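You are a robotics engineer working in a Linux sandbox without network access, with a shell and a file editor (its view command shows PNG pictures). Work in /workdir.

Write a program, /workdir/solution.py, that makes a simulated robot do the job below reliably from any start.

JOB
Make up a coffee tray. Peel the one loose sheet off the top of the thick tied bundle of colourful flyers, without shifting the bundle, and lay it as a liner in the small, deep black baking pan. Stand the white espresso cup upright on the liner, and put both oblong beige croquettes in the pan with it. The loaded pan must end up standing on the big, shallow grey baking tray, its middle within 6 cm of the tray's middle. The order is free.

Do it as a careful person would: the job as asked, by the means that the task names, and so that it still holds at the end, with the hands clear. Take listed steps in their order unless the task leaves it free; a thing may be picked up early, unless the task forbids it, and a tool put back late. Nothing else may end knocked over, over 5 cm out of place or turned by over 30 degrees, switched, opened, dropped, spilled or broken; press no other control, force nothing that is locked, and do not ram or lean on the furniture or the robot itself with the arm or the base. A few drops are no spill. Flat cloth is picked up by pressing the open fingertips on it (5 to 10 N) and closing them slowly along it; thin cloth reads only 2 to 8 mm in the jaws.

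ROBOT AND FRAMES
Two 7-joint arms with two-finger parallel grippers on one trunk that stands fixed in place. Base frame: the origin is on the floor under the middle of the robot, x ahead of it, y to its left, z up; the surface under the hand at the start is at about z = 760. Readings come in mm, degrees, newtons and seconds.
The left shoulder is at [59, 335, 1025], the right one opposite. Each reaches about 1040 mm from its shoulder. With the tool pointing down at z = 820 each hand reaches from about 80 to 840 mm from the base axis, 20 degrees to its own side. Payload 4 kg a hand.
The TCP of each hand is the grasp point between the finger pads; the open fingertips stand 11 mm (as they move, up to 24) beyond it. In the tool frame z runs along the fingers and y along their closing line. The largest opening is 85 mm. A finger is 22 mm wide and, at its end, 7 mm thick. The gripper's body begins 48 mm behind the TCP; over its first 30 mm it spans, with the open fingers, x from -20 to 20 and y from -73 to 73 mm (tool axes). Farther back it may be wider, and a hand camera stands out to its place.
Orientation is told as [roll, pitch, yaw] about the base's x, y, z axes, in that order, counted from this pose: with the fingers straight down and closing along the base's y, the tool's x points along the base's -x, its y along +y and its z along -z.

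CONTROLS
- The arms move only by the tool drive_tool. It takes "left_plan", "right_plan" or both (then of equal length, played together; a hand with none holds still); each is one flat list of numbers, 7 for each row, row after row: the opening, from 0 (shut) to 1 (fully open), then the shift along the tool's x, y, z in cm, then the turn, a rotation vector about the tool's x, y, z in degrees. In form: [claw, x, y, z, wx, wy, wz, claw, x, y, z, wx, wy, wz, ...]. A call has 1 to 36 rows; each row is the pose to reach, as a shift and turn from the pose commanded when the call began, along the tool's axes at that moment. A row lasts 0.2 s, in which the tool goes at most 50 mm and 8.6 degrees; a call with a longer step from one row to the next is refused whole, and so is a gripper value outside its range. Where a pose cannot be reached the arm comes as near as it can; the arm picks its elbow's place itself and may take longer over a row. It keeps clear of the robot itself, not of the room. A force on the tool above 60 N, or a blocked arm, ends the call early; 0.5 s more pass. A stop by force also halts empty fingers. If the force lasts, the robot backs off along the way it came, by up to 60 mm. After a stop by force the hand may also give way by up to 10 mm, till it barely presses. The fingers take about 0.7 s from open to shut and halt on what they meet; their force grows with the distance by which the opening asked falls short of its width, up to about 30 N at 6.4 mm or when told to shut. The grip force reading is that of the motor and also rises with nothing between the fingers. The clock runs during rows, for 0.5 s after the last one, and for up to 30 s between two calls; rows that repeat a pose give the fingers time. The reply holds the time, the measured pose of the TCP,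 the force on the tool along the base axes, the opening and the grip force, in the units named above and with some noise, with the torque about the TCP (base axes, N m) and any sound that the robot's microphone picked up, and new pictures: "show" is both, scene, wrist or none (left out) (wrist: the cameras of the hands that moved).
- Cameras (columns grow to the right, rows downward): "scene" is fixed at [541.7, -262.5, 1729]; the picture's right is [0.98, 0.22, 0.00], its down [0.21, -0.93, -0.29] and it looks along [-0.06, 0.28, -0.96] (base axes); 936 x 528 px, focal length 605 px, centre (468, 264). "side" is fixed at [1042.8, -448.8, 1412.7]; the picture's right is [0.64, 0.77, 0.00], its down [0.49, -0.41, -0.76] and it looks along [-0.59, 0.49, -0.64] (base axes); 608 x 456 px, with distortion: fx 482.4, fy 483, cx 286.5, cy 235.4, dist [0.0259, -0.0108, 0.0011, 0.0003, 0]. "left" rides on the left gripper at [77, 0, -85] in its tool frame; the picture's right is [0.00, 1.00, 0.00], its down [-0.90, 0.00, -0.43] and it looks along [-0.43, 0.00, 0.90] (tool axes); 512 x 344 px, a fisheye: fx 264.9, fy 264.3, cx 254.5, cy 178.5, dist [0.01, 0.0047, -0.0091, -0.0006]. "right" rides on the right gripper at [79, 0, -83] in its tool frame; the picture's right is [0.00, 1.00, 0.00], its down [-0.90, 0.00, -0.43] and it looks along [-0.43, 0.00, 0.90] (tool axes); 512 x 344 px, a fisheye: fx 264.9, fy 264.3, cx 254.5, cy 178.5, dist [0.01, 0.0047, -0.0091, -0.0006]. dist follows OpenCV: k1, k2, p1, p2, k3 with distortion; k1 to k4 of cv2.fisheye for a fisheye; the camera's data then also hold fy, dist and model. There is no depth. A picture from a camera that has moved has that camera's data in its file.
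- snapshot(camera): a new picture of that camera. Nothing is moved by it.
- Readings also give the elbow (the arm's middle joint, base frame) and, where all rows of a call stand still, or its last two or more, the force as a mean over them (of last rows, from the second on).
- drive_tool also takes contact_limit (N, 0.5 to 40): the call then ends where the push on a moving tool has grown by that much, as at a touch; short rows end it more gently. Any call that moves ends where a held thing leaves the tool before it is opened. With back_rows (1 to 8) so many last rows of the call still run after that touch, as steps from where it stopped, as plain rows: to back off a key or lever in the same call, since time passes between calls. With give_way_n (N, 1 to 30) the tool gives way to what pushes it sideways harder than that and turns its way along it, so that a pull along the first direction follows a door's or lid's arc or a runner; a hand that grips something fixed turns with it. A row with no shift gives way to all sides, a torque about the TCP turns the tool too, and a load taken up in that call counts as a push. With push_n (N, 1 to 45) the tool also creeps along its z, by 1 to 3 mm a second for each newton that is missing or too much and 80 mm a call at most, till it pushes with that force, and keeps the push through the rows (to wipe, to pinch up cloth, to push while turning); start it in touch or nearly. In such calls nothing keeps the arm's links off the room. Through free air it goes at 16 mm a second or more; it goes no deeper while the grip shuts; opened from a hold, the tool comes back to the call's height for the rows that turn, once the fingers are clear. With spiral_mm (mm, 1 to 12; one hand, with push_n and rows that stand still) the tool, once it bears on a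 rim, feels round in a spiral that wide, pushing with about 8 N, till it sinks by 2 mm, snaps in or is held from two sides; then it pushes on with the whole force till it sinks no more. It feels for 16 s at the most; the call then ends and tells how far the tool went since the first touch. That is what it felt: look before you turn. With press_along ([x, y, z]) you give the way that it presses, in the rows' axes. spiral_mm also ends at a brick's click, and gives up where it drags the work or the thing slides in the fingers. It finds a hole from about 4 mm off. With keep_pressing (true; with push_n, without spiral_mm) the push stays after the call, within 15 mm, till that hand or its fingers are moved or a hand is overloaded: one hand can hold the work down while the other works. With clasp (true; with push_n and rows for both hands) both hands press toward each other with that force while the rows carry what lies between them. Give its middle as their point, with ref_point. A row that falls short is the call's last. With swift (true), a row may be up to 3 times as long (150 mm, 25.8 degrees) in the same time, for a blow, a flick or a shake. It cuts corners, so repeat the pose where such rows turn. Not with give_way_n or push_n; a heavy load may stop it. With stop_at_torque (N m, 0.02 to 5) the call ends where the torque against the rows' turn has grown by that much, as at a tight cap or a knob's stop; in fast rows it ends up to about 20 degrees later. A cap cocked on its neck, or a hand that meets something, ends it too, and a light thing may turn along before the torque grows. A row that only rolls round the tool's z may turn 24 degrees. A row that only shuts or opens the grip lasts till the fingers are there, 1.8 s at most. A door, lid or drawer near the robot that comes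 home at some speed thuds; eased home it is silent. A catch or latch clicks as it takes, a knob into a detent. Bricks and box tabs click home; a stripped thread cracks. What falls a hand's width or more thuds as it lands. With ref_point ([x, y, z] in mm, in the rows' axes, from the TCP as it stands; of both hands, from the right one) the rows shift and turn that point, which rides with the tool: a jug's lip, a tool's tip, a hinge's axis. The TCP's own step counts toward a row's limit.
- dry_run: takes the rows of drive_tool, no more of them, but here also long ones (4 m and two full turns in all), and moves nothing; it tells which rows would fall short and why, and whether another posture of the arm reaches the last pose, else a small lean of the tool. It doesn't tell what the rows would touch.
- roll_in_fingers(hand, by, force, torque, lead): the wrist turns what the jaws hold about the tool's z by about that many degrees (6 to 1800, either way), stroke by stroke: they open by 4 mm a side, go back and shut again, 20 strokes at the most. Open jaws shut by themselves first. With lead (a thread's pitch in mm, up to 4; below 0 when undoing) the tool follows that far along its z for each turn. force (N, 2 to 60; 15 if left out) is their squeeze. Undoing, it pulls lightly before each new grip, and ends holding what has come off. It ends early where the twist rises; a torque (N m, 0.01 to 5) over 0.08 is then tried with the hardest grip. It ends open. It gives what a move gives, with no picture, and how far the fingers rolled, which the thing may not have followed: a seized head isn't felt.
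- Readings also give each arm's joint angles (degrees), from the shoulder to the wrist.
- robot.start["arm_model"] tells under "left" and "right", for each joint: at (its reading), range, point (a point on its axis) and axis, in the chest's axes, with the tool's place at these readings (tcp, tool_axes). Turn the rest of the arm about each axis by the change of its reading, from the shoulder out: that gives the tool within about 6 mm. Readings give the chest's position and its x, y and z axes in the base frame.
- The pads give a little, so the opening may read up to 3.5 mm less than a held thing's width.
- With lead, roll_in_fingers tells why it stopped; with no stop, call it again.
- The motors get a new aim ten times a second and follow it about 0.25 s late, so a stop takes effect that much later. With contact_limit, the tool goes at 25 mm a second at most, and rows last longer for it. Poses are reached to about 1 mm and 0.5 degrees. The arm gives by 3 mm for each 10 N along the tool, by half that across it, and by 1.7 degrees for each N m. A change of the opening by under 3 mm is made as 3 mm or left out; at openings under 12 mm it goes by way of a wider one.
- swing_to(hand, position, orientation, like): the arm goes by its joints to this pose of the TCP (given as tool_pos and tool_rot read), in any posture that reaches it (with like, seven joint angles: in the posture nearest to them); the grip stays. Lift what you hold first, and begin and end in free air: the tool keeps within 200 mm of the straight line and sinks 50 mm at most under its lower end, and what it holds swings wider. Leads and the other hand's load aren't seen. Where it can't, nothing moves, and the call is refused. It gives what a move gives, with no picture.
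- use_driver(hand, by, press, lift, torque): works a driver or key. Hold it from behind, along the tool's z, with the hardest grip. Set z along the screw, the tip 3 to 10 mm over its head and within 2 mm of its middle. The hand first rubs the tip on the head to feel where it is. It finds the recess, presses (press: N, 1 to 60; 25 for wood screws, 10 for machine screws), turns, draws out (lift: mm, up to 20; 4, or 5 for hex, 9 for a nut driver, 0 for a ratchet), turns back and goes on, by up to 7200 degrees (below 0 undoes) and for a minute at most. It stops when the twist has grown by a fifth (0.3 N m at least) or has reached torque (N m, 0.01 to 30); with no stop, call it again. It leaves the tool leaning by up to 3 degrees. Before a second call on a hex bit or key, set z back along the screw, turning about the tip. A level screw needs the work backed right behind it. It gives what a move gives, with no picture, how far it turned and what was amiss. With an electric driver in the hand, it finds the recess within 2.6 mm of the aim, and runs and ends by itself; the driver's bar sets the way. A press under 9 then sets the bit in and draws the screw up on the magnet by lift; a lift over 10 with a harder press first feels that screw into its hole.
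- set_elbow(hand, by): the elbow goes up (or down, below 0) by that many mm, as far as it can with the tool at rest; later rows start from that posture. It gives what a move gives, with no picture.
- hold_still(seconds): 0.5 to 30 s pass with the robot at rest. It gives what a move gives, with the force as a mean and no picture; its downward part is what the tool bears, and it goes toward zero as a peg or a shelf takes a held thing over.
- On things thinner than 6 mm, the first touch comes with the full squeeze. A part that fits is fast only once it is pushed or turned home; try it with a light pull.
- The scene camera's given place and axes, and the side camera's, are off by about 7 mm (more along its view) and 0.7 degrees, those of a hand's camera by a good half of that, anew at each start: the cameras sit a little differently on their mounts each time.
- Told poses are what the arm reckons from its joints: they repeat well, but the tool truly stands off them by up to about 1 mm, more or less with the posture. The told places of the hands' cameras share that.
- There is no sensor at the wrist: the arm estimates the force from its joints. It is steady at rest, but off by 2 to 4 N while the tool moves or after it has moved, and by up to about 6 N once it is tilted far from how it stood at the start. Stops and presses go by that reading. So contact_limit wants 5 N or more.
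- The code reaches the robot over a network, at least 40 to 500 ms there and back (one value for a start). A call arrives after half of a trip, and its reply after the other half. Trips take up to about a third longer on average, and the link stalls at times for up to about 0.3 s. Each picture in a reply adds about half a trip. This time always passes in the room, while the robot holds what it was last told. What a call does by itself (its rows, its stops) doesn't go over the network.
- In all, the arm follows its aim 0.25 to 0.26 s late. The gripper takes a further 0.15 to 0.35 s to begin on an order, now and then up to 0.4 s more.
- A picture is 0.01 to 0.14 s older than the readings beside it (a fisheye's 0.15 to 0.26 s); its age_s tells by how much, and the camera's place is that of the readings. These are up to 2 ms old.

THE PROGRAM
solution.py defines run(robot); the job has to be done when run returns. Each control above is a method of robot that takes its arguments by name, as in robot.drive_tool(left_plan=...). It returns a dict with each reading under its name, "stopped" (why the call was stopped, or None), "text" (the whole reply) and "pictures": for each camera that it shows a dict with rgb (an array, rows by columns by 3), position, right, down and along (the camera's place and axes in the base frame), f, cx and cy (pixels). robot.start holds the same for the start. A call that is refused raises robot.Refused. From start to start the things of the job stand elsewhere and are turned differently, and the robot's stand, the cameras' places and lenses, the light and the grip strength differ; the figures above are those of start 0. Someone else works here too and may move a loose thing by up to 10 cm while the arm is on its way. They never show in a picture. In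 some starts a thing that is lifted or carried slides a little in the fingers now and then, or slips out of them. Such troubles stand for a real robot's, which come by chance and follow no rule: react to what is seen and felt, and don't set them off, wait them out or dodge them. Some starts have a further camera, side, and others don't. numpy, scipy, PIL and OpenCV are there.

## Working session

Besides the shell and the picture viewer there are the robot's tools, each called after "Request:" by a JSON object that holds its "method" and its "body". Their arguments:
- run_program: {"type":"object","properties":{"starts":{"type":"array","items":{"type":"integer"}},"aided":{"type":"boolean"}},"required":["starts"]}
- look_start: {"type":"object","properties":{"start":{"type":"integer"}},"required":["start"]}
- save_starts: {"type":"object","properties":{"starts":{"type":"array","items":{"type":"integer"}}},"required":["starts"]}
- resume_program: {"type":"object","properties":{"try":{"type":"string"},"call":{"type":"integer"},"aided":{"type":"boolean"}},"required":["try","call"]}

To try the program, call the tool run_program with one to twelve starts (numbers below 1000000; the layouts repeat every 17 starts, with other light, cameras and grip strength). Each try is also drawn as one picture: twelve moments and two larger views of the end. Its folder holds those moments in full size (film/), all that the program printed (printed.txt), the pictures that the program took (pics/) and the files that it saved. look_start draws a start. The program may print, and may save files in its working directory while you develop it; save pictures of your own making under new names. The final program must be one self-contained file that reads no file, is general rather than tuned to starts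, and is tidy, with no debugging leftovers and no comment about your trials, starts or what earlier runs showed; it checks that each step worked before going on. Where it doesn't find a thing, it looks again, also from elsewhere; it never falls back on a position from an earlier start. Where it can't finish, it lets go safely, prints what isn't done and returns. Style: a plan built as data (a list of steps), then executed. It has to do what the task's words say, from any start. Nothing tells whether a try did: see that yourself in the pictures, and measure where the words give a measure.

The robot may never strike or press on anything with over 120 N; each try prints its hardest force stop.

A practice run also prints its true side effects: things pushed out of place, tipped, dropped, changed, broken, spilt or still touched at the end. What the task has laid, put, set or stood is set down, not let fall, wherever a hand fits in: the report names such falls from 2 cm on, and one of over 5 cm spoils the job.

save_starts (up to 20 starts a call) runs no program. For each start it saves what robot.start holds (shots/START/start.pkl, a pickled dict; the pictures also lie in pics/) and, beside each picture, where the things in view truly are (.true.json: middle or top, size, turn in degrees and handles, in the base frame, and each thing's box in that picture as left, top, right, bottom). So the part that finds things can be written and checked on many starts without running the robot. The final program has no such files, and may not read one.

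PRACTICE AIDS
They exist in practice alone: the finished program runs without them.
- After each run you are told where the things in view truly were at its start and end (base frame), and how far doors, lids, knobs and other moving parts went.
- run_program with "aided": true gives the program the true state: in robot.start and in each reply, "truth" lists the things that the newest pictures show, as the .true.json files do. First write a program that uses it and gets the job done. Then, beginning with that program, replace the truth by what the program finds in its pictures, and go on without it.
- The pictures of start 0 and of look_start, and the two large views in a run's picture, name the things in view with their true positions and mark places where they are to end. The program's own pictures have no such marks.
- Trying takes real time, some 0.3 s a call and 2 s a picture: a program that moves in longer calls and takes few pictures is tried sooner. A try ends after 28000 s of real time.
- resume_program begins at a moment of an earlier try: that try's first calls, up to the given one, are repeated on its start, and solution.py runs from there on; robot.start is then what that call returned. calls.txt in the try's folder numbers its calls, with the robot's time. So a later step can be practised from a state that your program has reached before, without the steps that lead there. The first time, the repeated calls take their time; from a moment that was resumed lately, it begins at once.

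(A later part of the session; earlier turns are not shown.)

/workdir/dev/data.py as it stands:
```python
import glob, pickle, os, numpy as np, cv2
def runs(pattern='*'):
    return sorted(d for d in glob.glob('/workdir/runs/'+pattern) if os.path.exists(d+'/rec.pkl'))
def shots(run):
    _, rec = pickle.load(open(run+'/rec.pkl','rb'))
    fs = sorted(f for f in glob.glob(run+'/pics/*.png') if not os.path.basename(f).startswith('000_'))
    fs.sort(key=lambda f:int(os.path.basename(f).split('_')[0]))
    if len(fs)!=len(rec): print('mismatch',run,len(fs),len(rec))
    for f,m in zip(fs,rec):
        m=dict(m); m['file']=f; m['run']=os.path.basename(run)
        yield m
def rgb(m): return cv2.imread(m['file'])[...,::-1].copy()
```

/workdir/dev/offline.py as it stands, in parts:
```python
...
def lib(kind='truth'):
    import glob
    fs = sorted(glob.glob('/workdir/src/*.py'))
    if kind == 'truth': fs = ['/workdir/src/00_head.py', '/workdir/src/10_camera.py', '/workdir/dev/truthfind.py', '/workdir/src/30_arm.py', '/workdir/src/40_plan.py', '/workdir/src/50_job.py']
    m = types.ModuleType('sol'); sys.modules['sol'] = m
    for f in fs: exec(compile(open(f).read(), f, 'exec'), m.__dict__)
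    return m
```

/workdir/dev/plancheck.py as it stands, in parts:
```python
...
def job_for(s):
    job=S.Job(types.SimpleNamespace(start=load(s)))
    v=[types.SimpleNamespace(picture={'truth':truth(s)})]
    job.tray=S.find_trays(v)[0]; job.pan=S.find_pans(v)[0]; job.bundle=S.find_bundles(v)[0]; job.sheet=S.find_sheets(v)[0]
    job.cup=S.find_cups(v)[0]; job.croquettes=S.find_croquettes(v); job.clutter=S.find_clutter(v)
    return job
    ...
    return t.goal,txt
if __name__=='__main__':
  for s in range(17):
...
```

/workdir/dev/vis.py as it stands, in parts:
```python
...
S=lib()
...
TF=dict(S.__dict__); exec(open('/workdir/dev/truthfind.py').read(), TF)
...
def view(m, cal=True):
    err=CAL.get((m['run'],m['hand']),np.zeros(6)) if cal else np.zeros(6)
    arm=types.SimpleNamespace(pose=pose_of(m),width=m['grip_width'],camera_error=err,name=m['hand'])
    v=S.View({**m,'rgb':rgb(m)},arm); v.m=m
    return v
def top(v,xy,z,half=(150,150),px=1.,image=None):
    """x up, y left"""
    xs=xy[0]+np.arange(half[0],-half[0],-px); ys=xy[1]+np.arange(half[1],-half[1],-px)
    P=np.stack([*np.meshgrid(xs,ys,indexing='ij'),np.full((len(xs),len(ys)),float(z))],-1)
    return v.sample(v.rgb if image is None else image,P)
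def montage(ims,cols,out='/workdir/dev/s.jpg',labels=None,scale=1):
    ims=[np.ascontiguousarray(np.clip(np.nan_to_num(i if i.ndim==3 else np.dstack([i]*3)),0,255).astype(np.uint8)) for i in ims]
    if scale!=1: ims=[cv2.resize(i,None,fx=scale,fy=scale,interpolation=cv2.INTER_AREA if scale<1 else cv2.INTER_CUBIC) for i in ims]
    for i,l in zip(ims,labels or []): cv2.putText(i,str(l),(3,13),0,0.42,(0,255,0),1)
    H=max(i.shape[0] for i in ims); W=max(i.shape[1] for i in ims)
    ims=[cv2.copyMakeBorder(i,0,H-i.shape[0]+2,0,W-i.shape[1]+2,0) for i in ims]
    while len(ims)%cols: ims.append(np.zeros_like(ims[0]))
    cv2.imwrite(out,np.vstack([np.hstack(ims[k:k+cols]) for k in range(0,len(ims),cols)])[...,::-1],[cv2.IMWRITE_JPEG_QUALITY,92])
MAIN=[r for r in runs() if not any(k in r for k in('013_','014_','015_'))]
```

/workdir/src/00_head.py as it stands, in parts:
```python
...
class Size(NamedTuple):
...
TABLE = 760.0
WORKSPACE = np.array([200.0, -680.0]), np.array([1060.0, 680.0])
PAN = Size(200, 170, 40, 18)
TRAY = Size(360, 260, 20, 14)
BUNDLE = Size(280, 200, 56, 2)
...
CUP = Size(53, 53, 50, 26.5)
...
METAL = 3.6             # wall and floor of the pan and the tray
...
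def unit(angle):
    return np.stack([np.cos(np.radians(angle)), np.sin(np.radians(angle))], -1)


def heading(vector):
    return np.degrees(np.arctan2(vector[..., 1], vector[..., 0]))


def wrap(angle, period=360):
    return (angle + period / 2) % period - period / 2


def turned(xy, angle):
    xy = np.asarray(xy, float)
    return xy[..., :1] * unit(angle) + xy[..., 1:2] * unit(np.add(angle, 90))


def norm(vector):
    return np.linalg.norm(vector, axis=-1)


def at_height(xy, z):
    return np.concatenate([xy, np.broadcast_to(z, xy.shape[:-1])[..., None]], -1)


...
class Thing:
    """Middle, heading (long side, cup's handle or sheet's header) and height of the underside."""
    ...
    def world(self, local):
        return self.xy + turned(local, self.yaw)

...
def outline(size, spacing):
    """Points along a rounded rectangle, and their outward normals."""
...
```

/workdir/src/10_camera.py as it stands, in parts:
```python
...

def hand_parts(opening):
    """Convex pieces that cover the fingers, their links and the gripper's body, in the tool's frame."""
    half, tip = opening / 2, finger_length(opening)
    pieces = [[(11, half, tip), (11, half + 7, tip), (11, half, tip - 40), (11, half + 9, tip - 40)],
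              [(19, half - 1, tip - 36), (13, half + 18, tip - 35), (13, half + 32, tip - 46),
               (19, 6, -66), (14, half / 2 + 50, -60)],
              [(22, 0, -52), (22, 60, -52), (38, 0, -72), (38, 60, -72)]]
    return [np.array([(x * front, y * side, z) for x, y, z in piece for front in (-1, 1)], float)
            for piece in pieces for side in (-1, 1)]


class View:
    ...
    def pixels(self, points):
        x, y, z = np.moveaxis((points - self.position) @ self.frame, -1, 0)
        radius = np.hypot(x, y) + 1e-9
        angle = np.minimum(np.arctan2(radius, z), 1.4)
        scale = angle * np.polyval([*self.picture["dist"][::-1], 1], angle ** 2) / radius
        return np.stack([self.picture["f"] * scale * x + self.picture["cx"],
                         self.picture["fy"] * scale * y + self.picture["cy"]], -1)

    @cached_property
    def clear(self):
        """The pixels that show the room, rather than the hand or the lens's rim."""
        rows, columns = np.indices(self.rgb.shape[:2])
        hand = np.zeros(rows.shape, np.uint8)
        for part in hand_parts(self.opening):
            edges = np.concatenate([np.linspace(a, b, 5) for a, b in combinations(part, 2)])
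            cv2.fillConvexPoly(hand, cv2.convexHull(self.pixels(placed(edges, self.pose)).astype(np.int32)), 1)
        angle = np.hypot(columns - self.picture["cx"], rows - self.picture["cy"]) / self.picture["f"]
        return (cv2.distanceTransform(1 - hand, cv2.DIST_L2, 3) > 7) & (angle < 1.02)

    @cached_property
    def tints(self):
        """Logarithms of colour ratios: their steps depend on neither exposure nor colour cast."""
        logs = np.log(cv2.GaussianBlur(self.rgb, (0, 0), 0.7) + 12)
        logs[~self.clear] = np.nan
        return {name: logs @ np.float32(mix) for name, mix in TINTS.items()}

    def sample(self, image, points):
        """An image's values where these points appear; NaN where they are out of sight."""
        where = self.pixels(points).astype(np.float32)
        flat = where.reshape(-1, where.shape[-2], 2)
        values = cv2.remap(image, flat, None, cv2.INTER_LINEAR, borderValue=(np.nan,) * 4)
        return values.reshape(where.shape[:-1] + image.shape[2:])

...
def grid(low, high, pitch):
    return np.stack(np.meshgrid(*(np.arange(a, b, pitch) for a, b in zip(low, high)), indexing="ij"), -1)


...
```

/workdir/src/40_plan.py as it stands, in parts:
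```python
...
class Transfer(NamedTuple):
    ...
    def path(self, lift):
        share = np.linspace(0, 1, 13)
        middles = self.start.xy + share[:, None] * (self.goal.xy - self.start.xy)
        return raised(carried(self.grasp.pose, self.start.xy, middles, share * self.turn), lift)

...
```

View /workdir/dev/s.jpg

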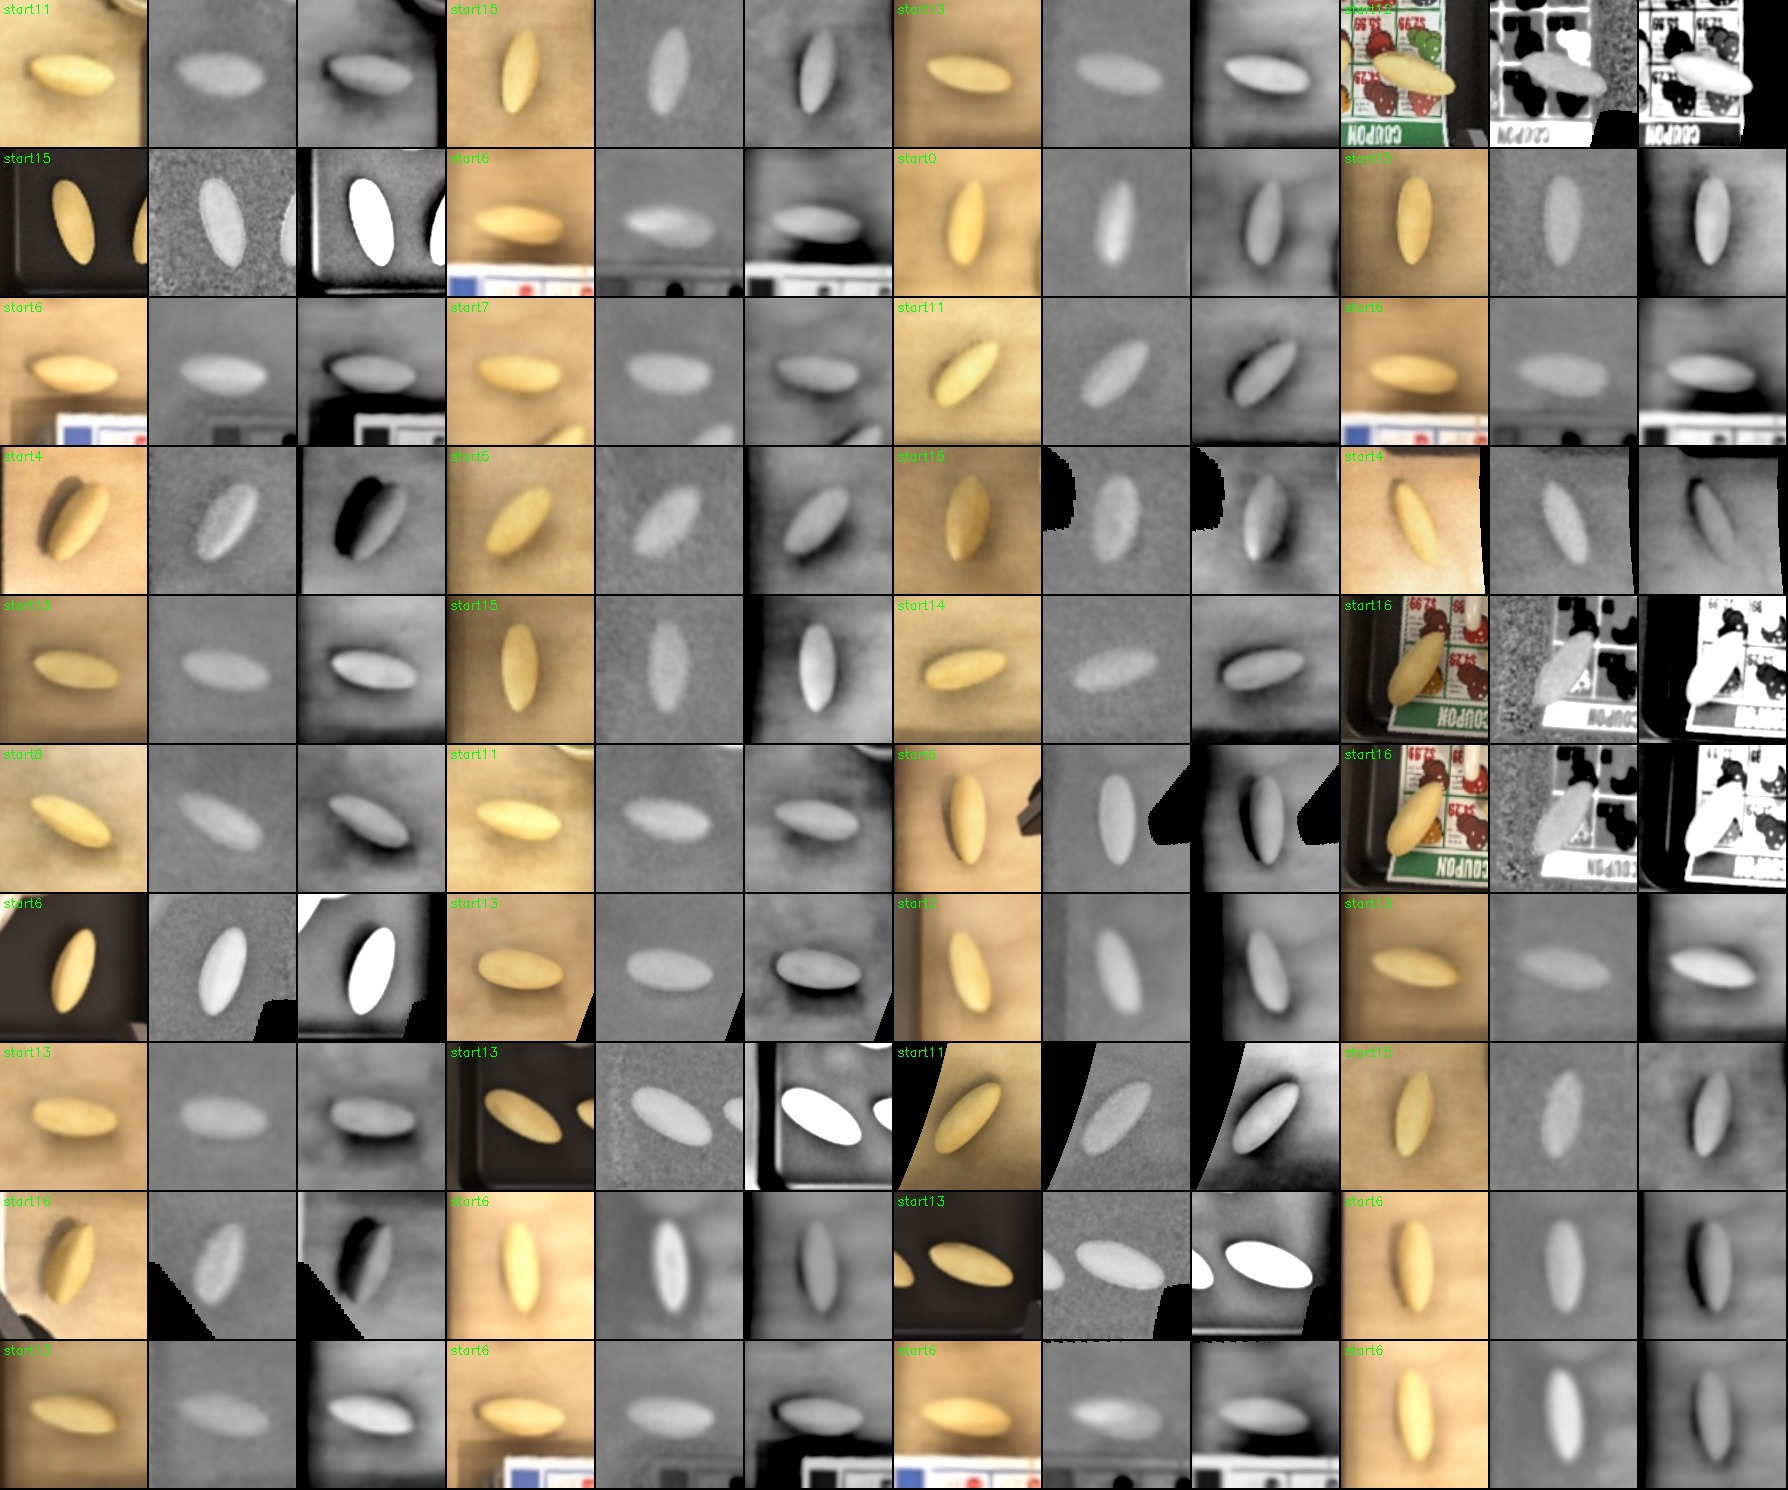

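```bash
cd /workdir && cat > /tmp/t.py <<'E'
import sys; sys.path.insert(0,'dev')
from vis import *
import random; random.seed(2)
C=[]
for r in MAIN:
    for m in shots(r):
        if 'stand_cup/move/look' in m['where'] or 'lay_liner/look' in m['where']: continue
        v=types.SimpleNamespace(picture=m)
        for c in TF['find_cups']([v]):
            if S.norm(c.xy-m['position'][:2])<.85*(m['position'][2]-810): C.append((m,c))
random.shuffle(C); ims=[]; lab=[]
for k,(m,c) in enumerate(C[:260]):
    v=view(m)
    if np.isfinite(v.sample(v.tints['light'],S.at_height(c.world(S.outline(S.CUP,8)[0]),c.z+50))).mean()<.8: continue
    if len(ims)<32*3:
        t=lambda im=None:top(v,c.xy,c.z+50,(75,75),.95,im)
        y=t(v.tints['blue']); l=t(v.tints['light'])
        ims+=[t(),200+y*300,128+(l-np.nanmedian(l))*150]; lab+=[m['run'][4:],'','']
montage(ims,12,labels=lab)
E
python3 /tmp/t.py
```

```text
(no output)
```

View /workdir/dev/s.jpg

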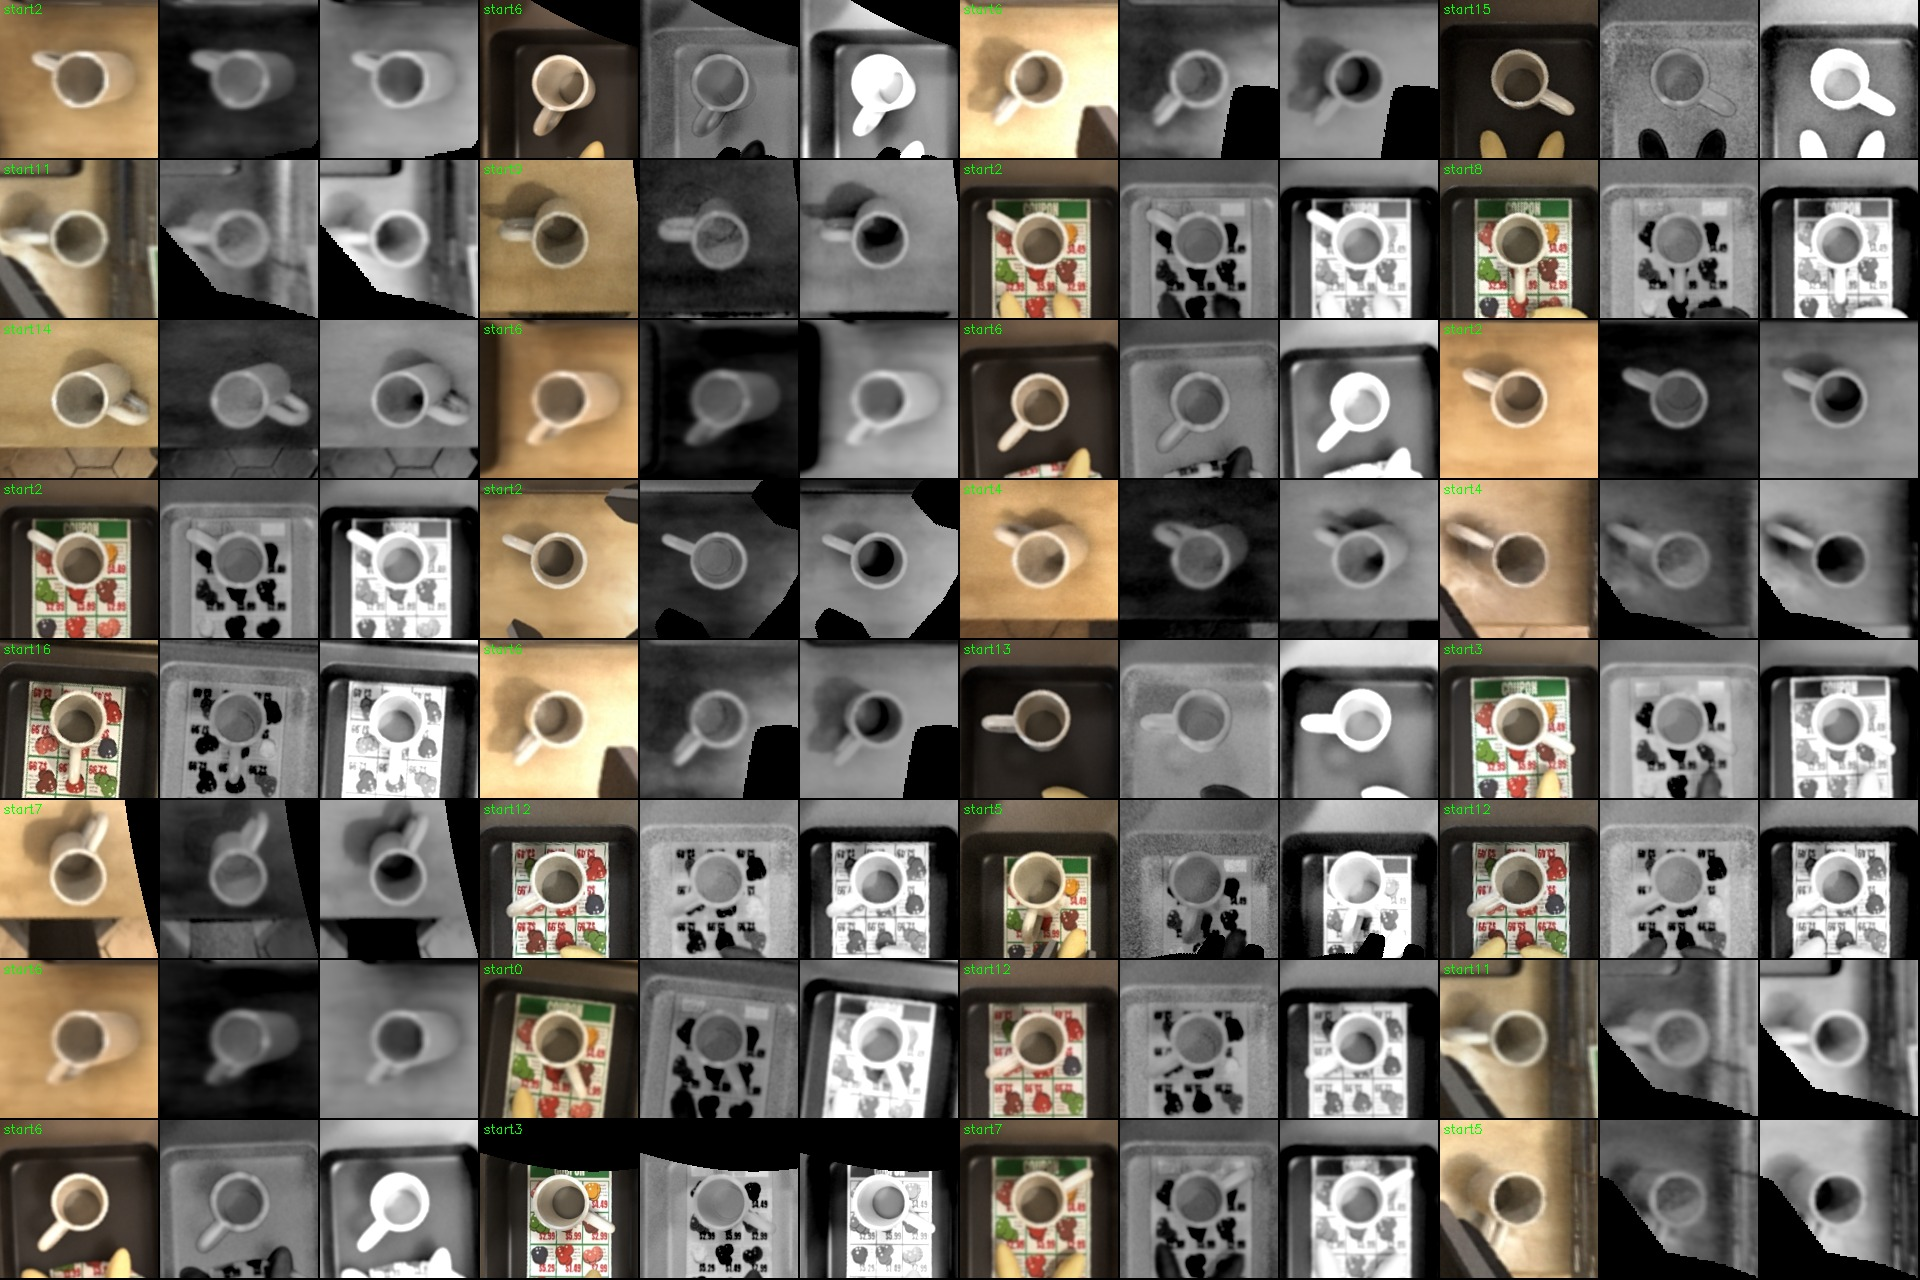

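```bash
cd /workdir && cat > /tmp/t.py <<'E'
import sys; sys.path.insert(0,'dev')
from vis import *
def local(v,t,z,half,px,im=None):
    g=S.grid([-half[0],-half[1]],half,px)[::-1,::-1]
    return v.sample(v.rgb if im is None else im,S.at_height(t.world(g),z))
acc=[];accb=[];ims=[]
for r in MAIN:
    for m in shots(r):
        if m['hand']=='right' and ('slide_sheet' in m['where'] or m['where']=='lay_liner/look' and m['grip_width']>80):
            v=view(m); t=TF['find_sheets']([v])[0]; b=TF['find_bundles']([v])[0]
            acc.append(local(v,t,817,(115,70),.33)); accb.append(local(v,b,816,(170,150),.5))
            if len(acc) in (3,8): ims.append(acc[-1])
print(len(acc))
A=np.nanmedian(acc,0); B=np.nanmedian(accb,0)
L=np.log(A+12); g=L@[-1,1,0]
ims+=[A,128+g*200,B]
montage(ims,4 if 0 else 5)
xs=np.arange(-115,115,.33)[::-1]; ys=np.arange(-70,70,.33)[::-1]
from scipy.signal import find_peaks
a=np.median(g[:,np.abs(ys)<52],1); print('along',xs[find_peaks(a,prominence=.08)[0]].round(1), xs[a>.35][[0,-1]])
a=np.median(g[(xs<70)&(xs>-95)],0); print('across',ys[find_peaks(a,prominence=.08)[0]].round(1),a[find_peaks(a,prominence=.08)[0]].round(2))
a=np.median(g[(xs<94)&(xs>80)],0); print(ys[a>.35][[0,-1]],a.max())
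E
python3 /tmp/t.py 2>&1 | grep -v -i warn
```

```text
  A=np.nanmedian(acc,0); B=np.nanmedian(accb,0)
28
along [ 88.3  46.7  30.2 -12.  -53.6 -94.5] [93.23 77.06]
across [ 51.4  18.8 -16.2 -50.9] [0.03 0.03 0.05 0.03]
[ 50.12 -49.54] 0.5798935890197754
```

View /workdir/dev/s.jpg

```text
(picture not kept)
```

```bash
cd /workdir && python3 - <<'E'
p='/workdir/src/10_camera.py'; s=open(p).read()
old=s[s.index("    @cached_property\n    def tints"):s.index("    def sample(")]
new='''    @cached_property
    def tints(self):
        """Logarithms of colour ratios: their steps depend on neither exposure nor colour cast."""
        logs = np.log(cv2.GaussianBlur(self.rgb, (0, 0), 0.7) + 12)
        logs[~self.clear] = np.nan
        red, green, blue = cv2.split(logs)
        off_beige = np.hypot((red - green - 0.14) / 0.16, (green - blue - 0.46) / 0.24)
        return {"light": 0.3 * red + 0.5 * green + 0.2 * blue, "white": blue, "green": green - red,
                "yellow": green - 0.6 * red - 0.4 * blue, "blue": blue - red, "beige": 1 / (1 + off_beige ** 6)}

    def trust(self, points):
        """How much this picture counts for things at these points: most if near and seen from above."""
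        rays = self.position - points
        steepness = rays[..., 2] / norm(rays)
        return np.clip((steepness - 0.55) / 0.3, 0, 1) * np.minimum(350 / norm(rays), 2)

'''
s=s.replace(old,new)
s=s[:s.index("TINTS = ")]+s[s.index("def hand_parts("):]
open(p,'w').write(s)
E
cat > src/20_find.py <<'E'


# ---------------------------------------------------------------- finding things by their edges

class Edge(NamedTuple):
    """Points on a thing at which a tint rises toward the inside, or runs along as a line."""
    points: np.ndarray
    normals: np.ndarray
    tint: str
    contrast: float
    height: float
    near_height: float | None = None    # an upright wall that faces the camera ends at another height
    line: float = 0.0                   # the width of a line

    def heights(self, camera, xy, normals):
        facing = ((camera[:2] - xy) * normals).sum(-1) > 0
        return np.where(facing, self.height if self.near_height is None else self.near_height, self.height)


class Shape(NamedTuple):
    edges: list
    symmetry: float
    pitch: float        # of the first, coarse search
    least_score: float


def grid_lines(xs, ys, spacing):
    """Points and normals of the lines x = xs and y = ys, between their crossings."""
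    def between(cuts):
        return np.concatenate([np.linspace(a, b, max(1, round(abs(b - a) / spacing)) + 2)[1:-1]
                               for a, b in zip(cuts, cuts[1:])])
    across, along = list(product(xs, between(ys))), list(product(between(xs), ys))
    return np.array(across + along), np.array([(1.0, 0.0)] * len(across) + [(0.0, 1.0)] * len(along))


def oval(length, width, count):
    circle = unit(np.arange(count) * 360 / count)
    return circle * [length / 2, width / 2], unit(heading(circle / [length, width]))


def basin(size, spacing, wall_contrast):
    """Dark walls, between the surroundings and a floor that is somewhat lighter."""
    points, normals = outline(size, spacing)
    return [Edge(points - 0.8 * normals, normals, "light", -0.6, size.height - 1, size.height / 3),
            Edge(points[::2] - 5.5 * normals[::2], normals[::2], "light", wall_contrast, METAL + 2, size.height)]


HEADER_POINTS, HEADER_NORMALS = outline(Size(18.5, 102, 0, 0), 9)
TRAY_SHAPE = Shape(basin(TRAY, 20, 0.3), 180, 4, 0.3)
PAN_SHAPE = Shape(basin(PAN, 12, 0.3), 180, 4, 0.3)
BUNDLE_SHAPE = Shape([Edge(*outline(BUNDLE, 14), "white", 0.4, BUNDLE.height)], 180, 4, 0.3)
SHEET_SHAPE = Shape([Edge(HEADER_POINTS + [85.7, 0], HEADER_NORMALS, "green", 0.3, 0.5),
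                     Edge(*grid_lines((71.5, 30, -12, -53.5, -95), (-51, -17.3, 17.3, 51), 30),
                          "green", 0.1, 0.5, line=2)], 360, 2.5, 0.3)
CUP_SHAPE = Shape([Edge(*oval(49, 49, 24), "white", 0.25, CUP.height - 1, line=4),
                   Edge(*oval(44, 44, 12), "white", -0.25, CUP.height - 1),
                   Edge(np.array([(x, 0.0) for x in range(34, 58, 4)]), np.tile([0.0, 1.0], (6, 1)),
                        "white", 0.25, CUP.height - 7, line=11)], 360, 2.5, 0.3)
CROQUETTE_SHAPE = Shape([Edge(*oval(63, 26, 28), "yellow", 0.04, 12)], 180, 2.5, 0.3)
CROQUETTE_ON_PRINT = Shape([Edge(*oval(63, 26, 28), "beige", 0.5, 12)], 180, 2.5, 0.3)


def edge_maps(views, edge, plane, z, pitch):
    """For normals in 24 directions: how clearly the pictures show such an edge at each place."""
    normals = unit(np.arange(0, 360, 15)).astype(np.float32)
    blur = max(0.8 * pitch, edge.line / 2) / pitch
    total, weight = np.zeros((len(normals), *plane.shape[:2]), np.float32), 0.0
    for view in views:
        levels = edge.height, edge.height if edge.near_height is None else edge.near_height
        shown = []
        for height in dict.fromkeys(levels):
            tint = cv2.GaussianBlur(view.sample(view.tints[edge.tint], at_height(plane, z + height)), (0, 0), blur)
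            slope = np.array(np.gradient(tint * (-2.5 * blur / edge.contrast)))
            if edge.line:
                bend = np.array([*np.gradient(slope[0]), np.gradient(slope[1], axis=1)]) * (1.5 * blur)
                shown.append(np.tensordot(normals[:, [0, 0, 1]] * normals[:, [0, 1, 1]] * np.float32([1, 2, 1]), bend, 1))
            else:
                shown.append(np.tensordot(normals, slope, 1))
        facing = np.tensordot(normals, np.float32(view.position[:2] - plane), (1, 2)) > 0
        evidence = np.tanh(np.where(facing, shown[-1], shown[0]))
        trust = np.float32(view.trust(at_height(plane, z))) * np.isfinite(evidence[0])
        total += trust * np.nan_to_num(evidence)
        weight += trust
    return total / np.maximum(weight, 0.5)


def search(views, shape, window, z, count):
    """The places in a window at which a shape fits best, roughly."""
    margin = int(max(norm(edge.points).max() for edge in shape.edges) / shape.pitch) + 2
    plane = grid(window[0] - margin * shape.pitch, window[1] + margin * shape.pitch, shape.pitch)
    rows, columns = np.array(plane.shape[:2]) - 2 * margin
    yaws = np.linspace(0, shape.symmetry, int(np.radians(shape.symmetry) * margin / 1.8), endpoint=False)
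    scores = np.zeros((len(yaws), rows, columns), np.float32)
    for edge in shape.edges:
        maps = edge_maps(views, edge, plane, z, shape.pitch)
        for score, yaw in zip(scores, yaws):
            cells = np.round(turned(edge.points, yaw) / shape.pitch).astype(int) + margin
            for (i, j), way in zip(cells, np.round((heading(edge.normals) + yaw) / 15).astype(int)):
                score += maps[way % 24, i:i + rows, j:j + columns]
    best = scores.max(0)
    peaks = np.argwhere((best == ndimage.maximum_filter(best, 7)) & (best > 0))
    peaks = peaks[np.argsort(-best[tuple(peaks.T)])[:count]]
    return [Thing(plane[i + margin, j + margin], yaws[scores[:, i, j].argmax()], z) for i, j in peaks]


def trace(view, edge, thing, reach):
    """For an edge's points in sight: place, normal, trust, evidence there, and offset and strength of the best fit."""
    xy, normals = thing.world(edge.points), turned(edge.normals, thing.yaw)
    points = at_height(xy, thing.z + edge.heights(view.position, xy, normals))
    blur = max(1.2, edge.line / 2.4, norm(points - view.position).mean() / 260)
    span = round(2 * (reach + 2 * blur))
    offsets = np.arange(-span, span + 1) / 2
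    profiles = view.sample(view.tints[edge.tint], points[:, None] + offsets[:, None] * at_height(normals, 0.0)[:, None])
    seen = np.isfinite(profiles).all(1)
    order = 2 if edge.line else 1
    response = ndimage.gaussian_filter1d(profiles[seen] - profiles[seen, span, None], 2 * blur, order=order, mode="nearest")
    response *= -2.5 * (2 * blur) ** order / edge.contrast
    likely = np.maximum(response, 0) * np.maximum(1 - (offsets / (reach + blur)) ** 2, 0)
    peak = (likely / (likely.max(1, keepdims=True) + 1e-9)) ** 10 + 1e-9
    return (xy[seen], normals[seen], view.trust(points[seen]), np.tanh(response[:, span]),
            peak @ offsets / peak.sum(1), np.tanh(likely.max(1)))


def refine(views, shape, thing):
    """Settle a shape on the edges nearby, and score it by how much of it shows."""
    for reach in (5, 3, 2, 2):
        traces = [trace(view, edge, thing, reach) for view in views for edge in shape.edges]
        xy, normals, trust, evidence, offsets, strength = map(np.concatenate, zip(*traces))
        effect = np.column_stack([normals, np.radians((turned(xy - thing.xy, 90) * normals).sum(1))])
        change = np.zeros(3)
        for _ in range(5):
            weight = trust * strength ** 2 / (1 + (3 * (effect @ change - offsets) / reach) ** 2)
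            change = np.linalg.solve(effect.T * weight @ effect + np.diag([0.1, 0.1, 0.01]), effect.T @ (weight * offsets))
        thing = replace(thing, xy=thing.xy + change[:2], yaw=thing.yaw + change[2])
    enough = 0.5 * sum(len(edge.points) for edge in shape.edges)
    return replace(thing, score=trust @ evidence / max(trust.sum(), enough))


def around(xy, reach):
    return xy - reach, xy + reach


def find(views, shape, window=WORKSPACE, z=TABLE, count=5):
    """The things of this shape that the pictures show in a window, the clearest first."""
    found = []
    candidates = [refine(views, shape, thing) for thing in search(views, shape, window, z, count)]
    for thing in sorted(candidates, key=lambda t: -t.score):
        if thing.score >= shape.least_score and all(norm(thing.xy - other.xy) > 18 for other in found):
            found.append(thing)
    return found
E
cat > dev/evalfind.py <<'E'
import sys,time; sys.path.insert(0,'/workdir/dev')
from vis import *
from multiprocessing import Pool
K={'tray':('TRAY_SHAPE','find_trays'),'pan':('PAN_SHAPE','find_pans'),'bundle':('BUNDLE_SHAPE','find_bundles'),'sheet':('SHEET_SHAPE','find_sheets'),'cup':('CUP_SHAPE','find_cups'),'cro':('CROQUETTE_SHAPE','find_croquettes')}
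def report(found,true,sym):
    out=[];used=set()
    for t in true:
        c=[k for k,f in enumerate(found) if S.norm(f.xy-t.xy)<20]
        if c: f=found[c[0]]; used|=set(c); out.append(f"{f.score:.2f} e{S.norm(f.xy-t.xy):.1f}/{S.wrap(f.yaw-t.yaw,sym):.0f}")
        else: out.append('MISS')
    o=[f for k,f in enumerate(found) if k not in used]
    return ' '.join(out)+(f" (x{o[0].score:.2f}@{o[0].xy[0]:.0f},{o[0].xy[1]:.0f})" if o else '')
def one(r):
    vs=[view(m) for m in shots(r) if m['where'].startswith('survey')][:6]; out=[]
    for k in sys.argv[1:]:
        shape=getattr(S,K[k][0])._replace(least_score=0); true=TF[K[k][1]](vs); t=time.time()
        win=S.around(true[0].xy+30,200) if k=='sheet' else S.WORKSPACE
        found=S.find(vs,shape,win,816 if k=='sheet' else 760,8 if k=='cro' else 5)
        out.append(f"{k} {report(found,true,shape.symmetry)}"+(f" {time.time()-t:.1f}s" if r==MAIN[0] else ''))
    return os.path.basename(r)[9:]+' '+' | '.join(out)
if __name__=='__main__':
    cv2.setNumThreads(1)
    with Pool(2) as p:
        for l in p.imap(one,[r for r in MAIN if not r.endswith(('011_start4','011_start6'))]): print(l,flush=True)
E
export OMP_NUM_THREADS=1 OPENBLAS_NUM_THREADS=1; time python3 dev/evalfind.py tray pan bundle sheet cup cro
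```

```text
1 tray 0.62 e0.9/0 (x0.33@692,50) 1.8s | pan 0.39 e1.2/0 (x0.20@814,20) 1.0s | bundle 0.57 e3.3/-1 (x0.44@434,-394) 0.6s | sheet 0.50 e1.2/0 (x0.34@416,-222) 0.6s | cup 0.91 e0.7/1 (x0.39@367,-209) 2.3s | cro 0.65 e0.4/-2 0.68 e1.0/1 (x0.75@383,486) 0.6s
0 tray 0.54 e1.1/0 (x0.25@715,62) | pan 0.37 e0.8/-1 (x0.25@441,329) | bundle 0.58 e1.3/-1 (x0.32@434,-405) | sheet 0.43 e1.5/0 (x0.34@415,-272) | cup 0.89 e0.4/-0 (x0.42@366,-258) | cro 0.65 e1.6/-2 0.70 e1.4/0 (x0.84@387,485)
2 tray 0.52 e0.7/-0 (x0.36@809,49) | pan 0.43 e3.7/0 (x0.30@330,28) | bundle 0.51 e3.9/-1 (x0.29@393,-262) | sheet 0.47 e0.8/-0 (x0.33@465,-223) | cup 0.92 e0.5/-0 (x0.42@412,368) | cro 0.65 e2.1/-0 0.73 e3.0/-0 (x0.74@437,484)
3 tray 0.57 e0.6/-0 (x0.34@788,-0) | pan 0.39 e1.5/-1 (x0.17@811,-28) | bundle 0.47 e1.6/-1 (x0.32@433,-403) | sheet 0.45 e1.5/-0 (x0.30@415,-272) | cup 0.89 e1.4/0 (x0.57@749,-516) | cro 0.70 e3.5/-1 0.69 e2.0/0 (x0.83@387,485)
5 tray 0.58 e1.5/-0 (x0.37@808,51) | pan 0.47 e2.8/0 (x0.32@340,356) | bundle 0.48 e1.4/-1 (x0.35@436,-220) | sheet 0.47 e2.6/0 (x0.32@466,-221) | cup 0.88 e1.1/1 (x0.34@422,-243) | cro 0.64 e2.0/-0 0.63 e4.9/-6 (x0.75@435,486)
7 tray 0.55 e2.4/-0 (x0.31@793,51) | pan 0.56 e2.7/-1 (x0.20@797,6) | bundle 0.53 e1.7/-1 (x0.44@435,-393) | sheet 0.42 e2.4/-0 (x0.31@416,-221) | cup 0.88 e1.6/-0 (x0.40@366,-207) | cro 0.62 e1.4/-2 0.67 e0.9/1 (x0.81@389,485)
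8 tray 0.54 e1.5/-0 (x0.34@761,49) | pan 0.45 e2.9/0 (x0.21@464,211) | bundle 0.50 e3.2/-1 (x0.41@435,-392) | sheet 0.49 e2.5/0 (x0.33@419,-223) | cup 0.77 e2.6/-1 (x0.37@926,407) | cro 0.66 e2.0/-1 0.62 e3.0/-2 (x0.81@386,487)
10 tray 0.62 e0.2/-0 (x0.35@789,-1) | pan 0.41 e1.1/0 (x0.18@813,-28) | bundle 0.48 e2.0/-0 (x0.33@434,-404) | sheet 0.52 e0.7/0 (x0.36@416,-273) | cup 0.93 e1.0/-0 (x0.42@366,-257) | cro 0.65 e1.1/1 0.61 e1.2/-2 (x0.83@391,482)
11 tray 0.61 e2.0/0 (x0.35@761,51) | pan 0.49 e2.8/0 (x0.24@338,354) | bundle 0.58 e2.1/-1 (x0.43@435,-393) | sheet 0.47 e1.7/0 (x0.34@416,-222) | cup 0.88 e0.4/-1 (x0.40@367,-207) | cro 0.69 e1.3/-1 0.62 e1.1/-1 (x0.62@966,-416)
12 tray 0.64 e1.4/0 (x0.35@667,0) | pan 0.38 e0.3/-0 (x0.22@766,-30) | bundle 0.50 e3.2/-0 (x0.32@421,-230) | sheet 0.53 e1.6/0 (x0.42@367,-273) | cup 0.91 e0.1/0 (x0.46@316,-256) | cro 0.64 e1.8/-1 0.64 e2.1/1 (x0.70@337,438)
13 tray 0.58 e1.2/-0 (x0.33@746,48) | pan 0.35 e1.7/-0 (x0.17@629,-422) | bundle 0.57 e2.6/-1 (x0.39@421,-180) | sheet 0.52 e1.0/-0 (x0.39@366,-224) | cup 0.88 e1.2/1 (x0.42@315,-207) | cro MISS MISS (x0.79@341,486)
14 tray 0.66 e1.4/0 (x0.35@744,0) | pan 0.53 e0.4/0 (x0.23@765,-30) | bundle 0.51 e2.6/-0 (x0.33@422,-229) | sheet 0.52 e1.9/0 (x0.39@367,-273) | cup 0.93 e0.6/1 (x0.44@316,-258) | cro MISS MISS (x0.75@339,482)
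15 tray 0.55 e2.0/-0 (x0.31@715,101) | pan 0.45 e1.1/1 (x0.22@517,409) | bundle 0.54 e3.4/-1 (x0.38@422,-131) | sheet 0.55 e1.0/-0 (x0.44@366,-175) | cup 0.88 e1.7/1 (x0.45@902,-406) | cro 0.63 e1.2/-2 MISS (x0.70@918,-365)
16 tray 0.64 e0.9/0 (x0.30@706,9) | pan 0.43 e2.5/-0 (x0.20@735,-39) | bundle 0.46 e2.2/1 (x0.35@437,-269) | sheet 0.52 e1.7/0 (x0.35@417,-273) | cup 0.94 e1.6/-0 (x0.41@367,-258) | cro 0.76 e2.1/-1 0.61 e1.4/-2 (x0.79@389,483)
4 tray 0.59 e0.1/-0 (x0.36@765,-1) | pan 0.52 e1.3/0 (x0.29@329,29) | bundle 0.52 e3.7/-1 (x0.34@431,-272) | sheet 0.40 e1.9/-0 (x0.28@464,-274) | cup 0.87 e1.6/-1 (x0.38@425,323) | cro 0.71 e2.5/1 0.61 e2.3/-1 (x0.77@436,484)
6 tray 0.52 e0.1/-0 (x0.34@810,49) | pan 0.51 e1.5/-1 (x0.21@532,247) | bundle 0.48 e3.6/-1 (x0.36@435,-221) | sheet 0.40 e1.7/-0 (x0.28@464,-223) | cup 0.87 e0.3/1 (x0.35@476,386) | cro 0.69 e1.9/-1 0.77 e1.0/-2 (x0.75@437,484)
9 tray 0.69 e0.7/1 (x0.37@705,61) | pan 0.46 e2.7/-0 (x0.26@736,25) | bundle 0.59 e3.6/-1 (x0.46@434,-396) | sheet 0.49 e0.1/-0 (x0.36@415,-223) | cup 0.92 e1.0/-1 (x0.41@311,-233) | cro 0.85 e1.9/-0 0.73 e1.4/-2 (x0.81@386,487)
real	1m3.166s
user	1m54.778s
sys	0m3.593s
```

```bash
cd /workdir && cat > /tmp/t.py <<'E'
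import sys; sys.path.insert(0,'dev')
from vis import *
import warnings; warnings.simplefilter('ignore')
off=np.arange(-50,40,.25); D={0:[],1:[],2:[]}
for r in MAIN:
    for m in shots(r):
        if 'move/look' in m['where'] or 'lay_liner/look' in m['where'] or m['grip_width']<60: continue
        v=view(m)
        for f,sz in (('find_pans',S.PAN),('find_trays',S.TRAY)):
          for t in TF[f]([v]):
            p,n=S.outline(sz,25); P=S.at_height(t.world(p),t.z+sz.height); N=S.at_height(S.turned(n,t.yaw),0.)
            ok=v.trust(P)>.3
            if not ok.any(): continue
            P,N=P[ok],N[ok]
            pr=v.sample(v.tints['light'],P[:,None]+off[:,None]*N[:,None]); s=((v.position-P)*N).sum(1)/(v.position-P)[:,2]
            pr=pr-pr[:,off==-2]
            D[2 if sz is S.TRAY else int(t.z>762)].append(np.c_[s,pr])
ims=[]
for q in (50,15,85):
  for k in D:
    A=np.vstack(D[k]); rows=[]
    for s in np.arange(-.9,.9,.05):
        B=A[(A[:,0]>s)&(A[:,0]<s+.05),1:]; rows.append(np.nanpercentile(B,q,axis=0) if len(B)>3 else off*np.nan)
    im=np.repeat(np.array(rows),8,0)*110+90; im=np.dstack([im]*3); im[:,off==0]=(255,0,0); im[::8,np.isin(off,np.arange(-50,40,10))]=(0,255,0); im[18*8]=(0,0,255); ims.append(im)
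montage(ims,3,scale=1.4)
E
python3 /tmp/t.py
```

```text
(no output)
```

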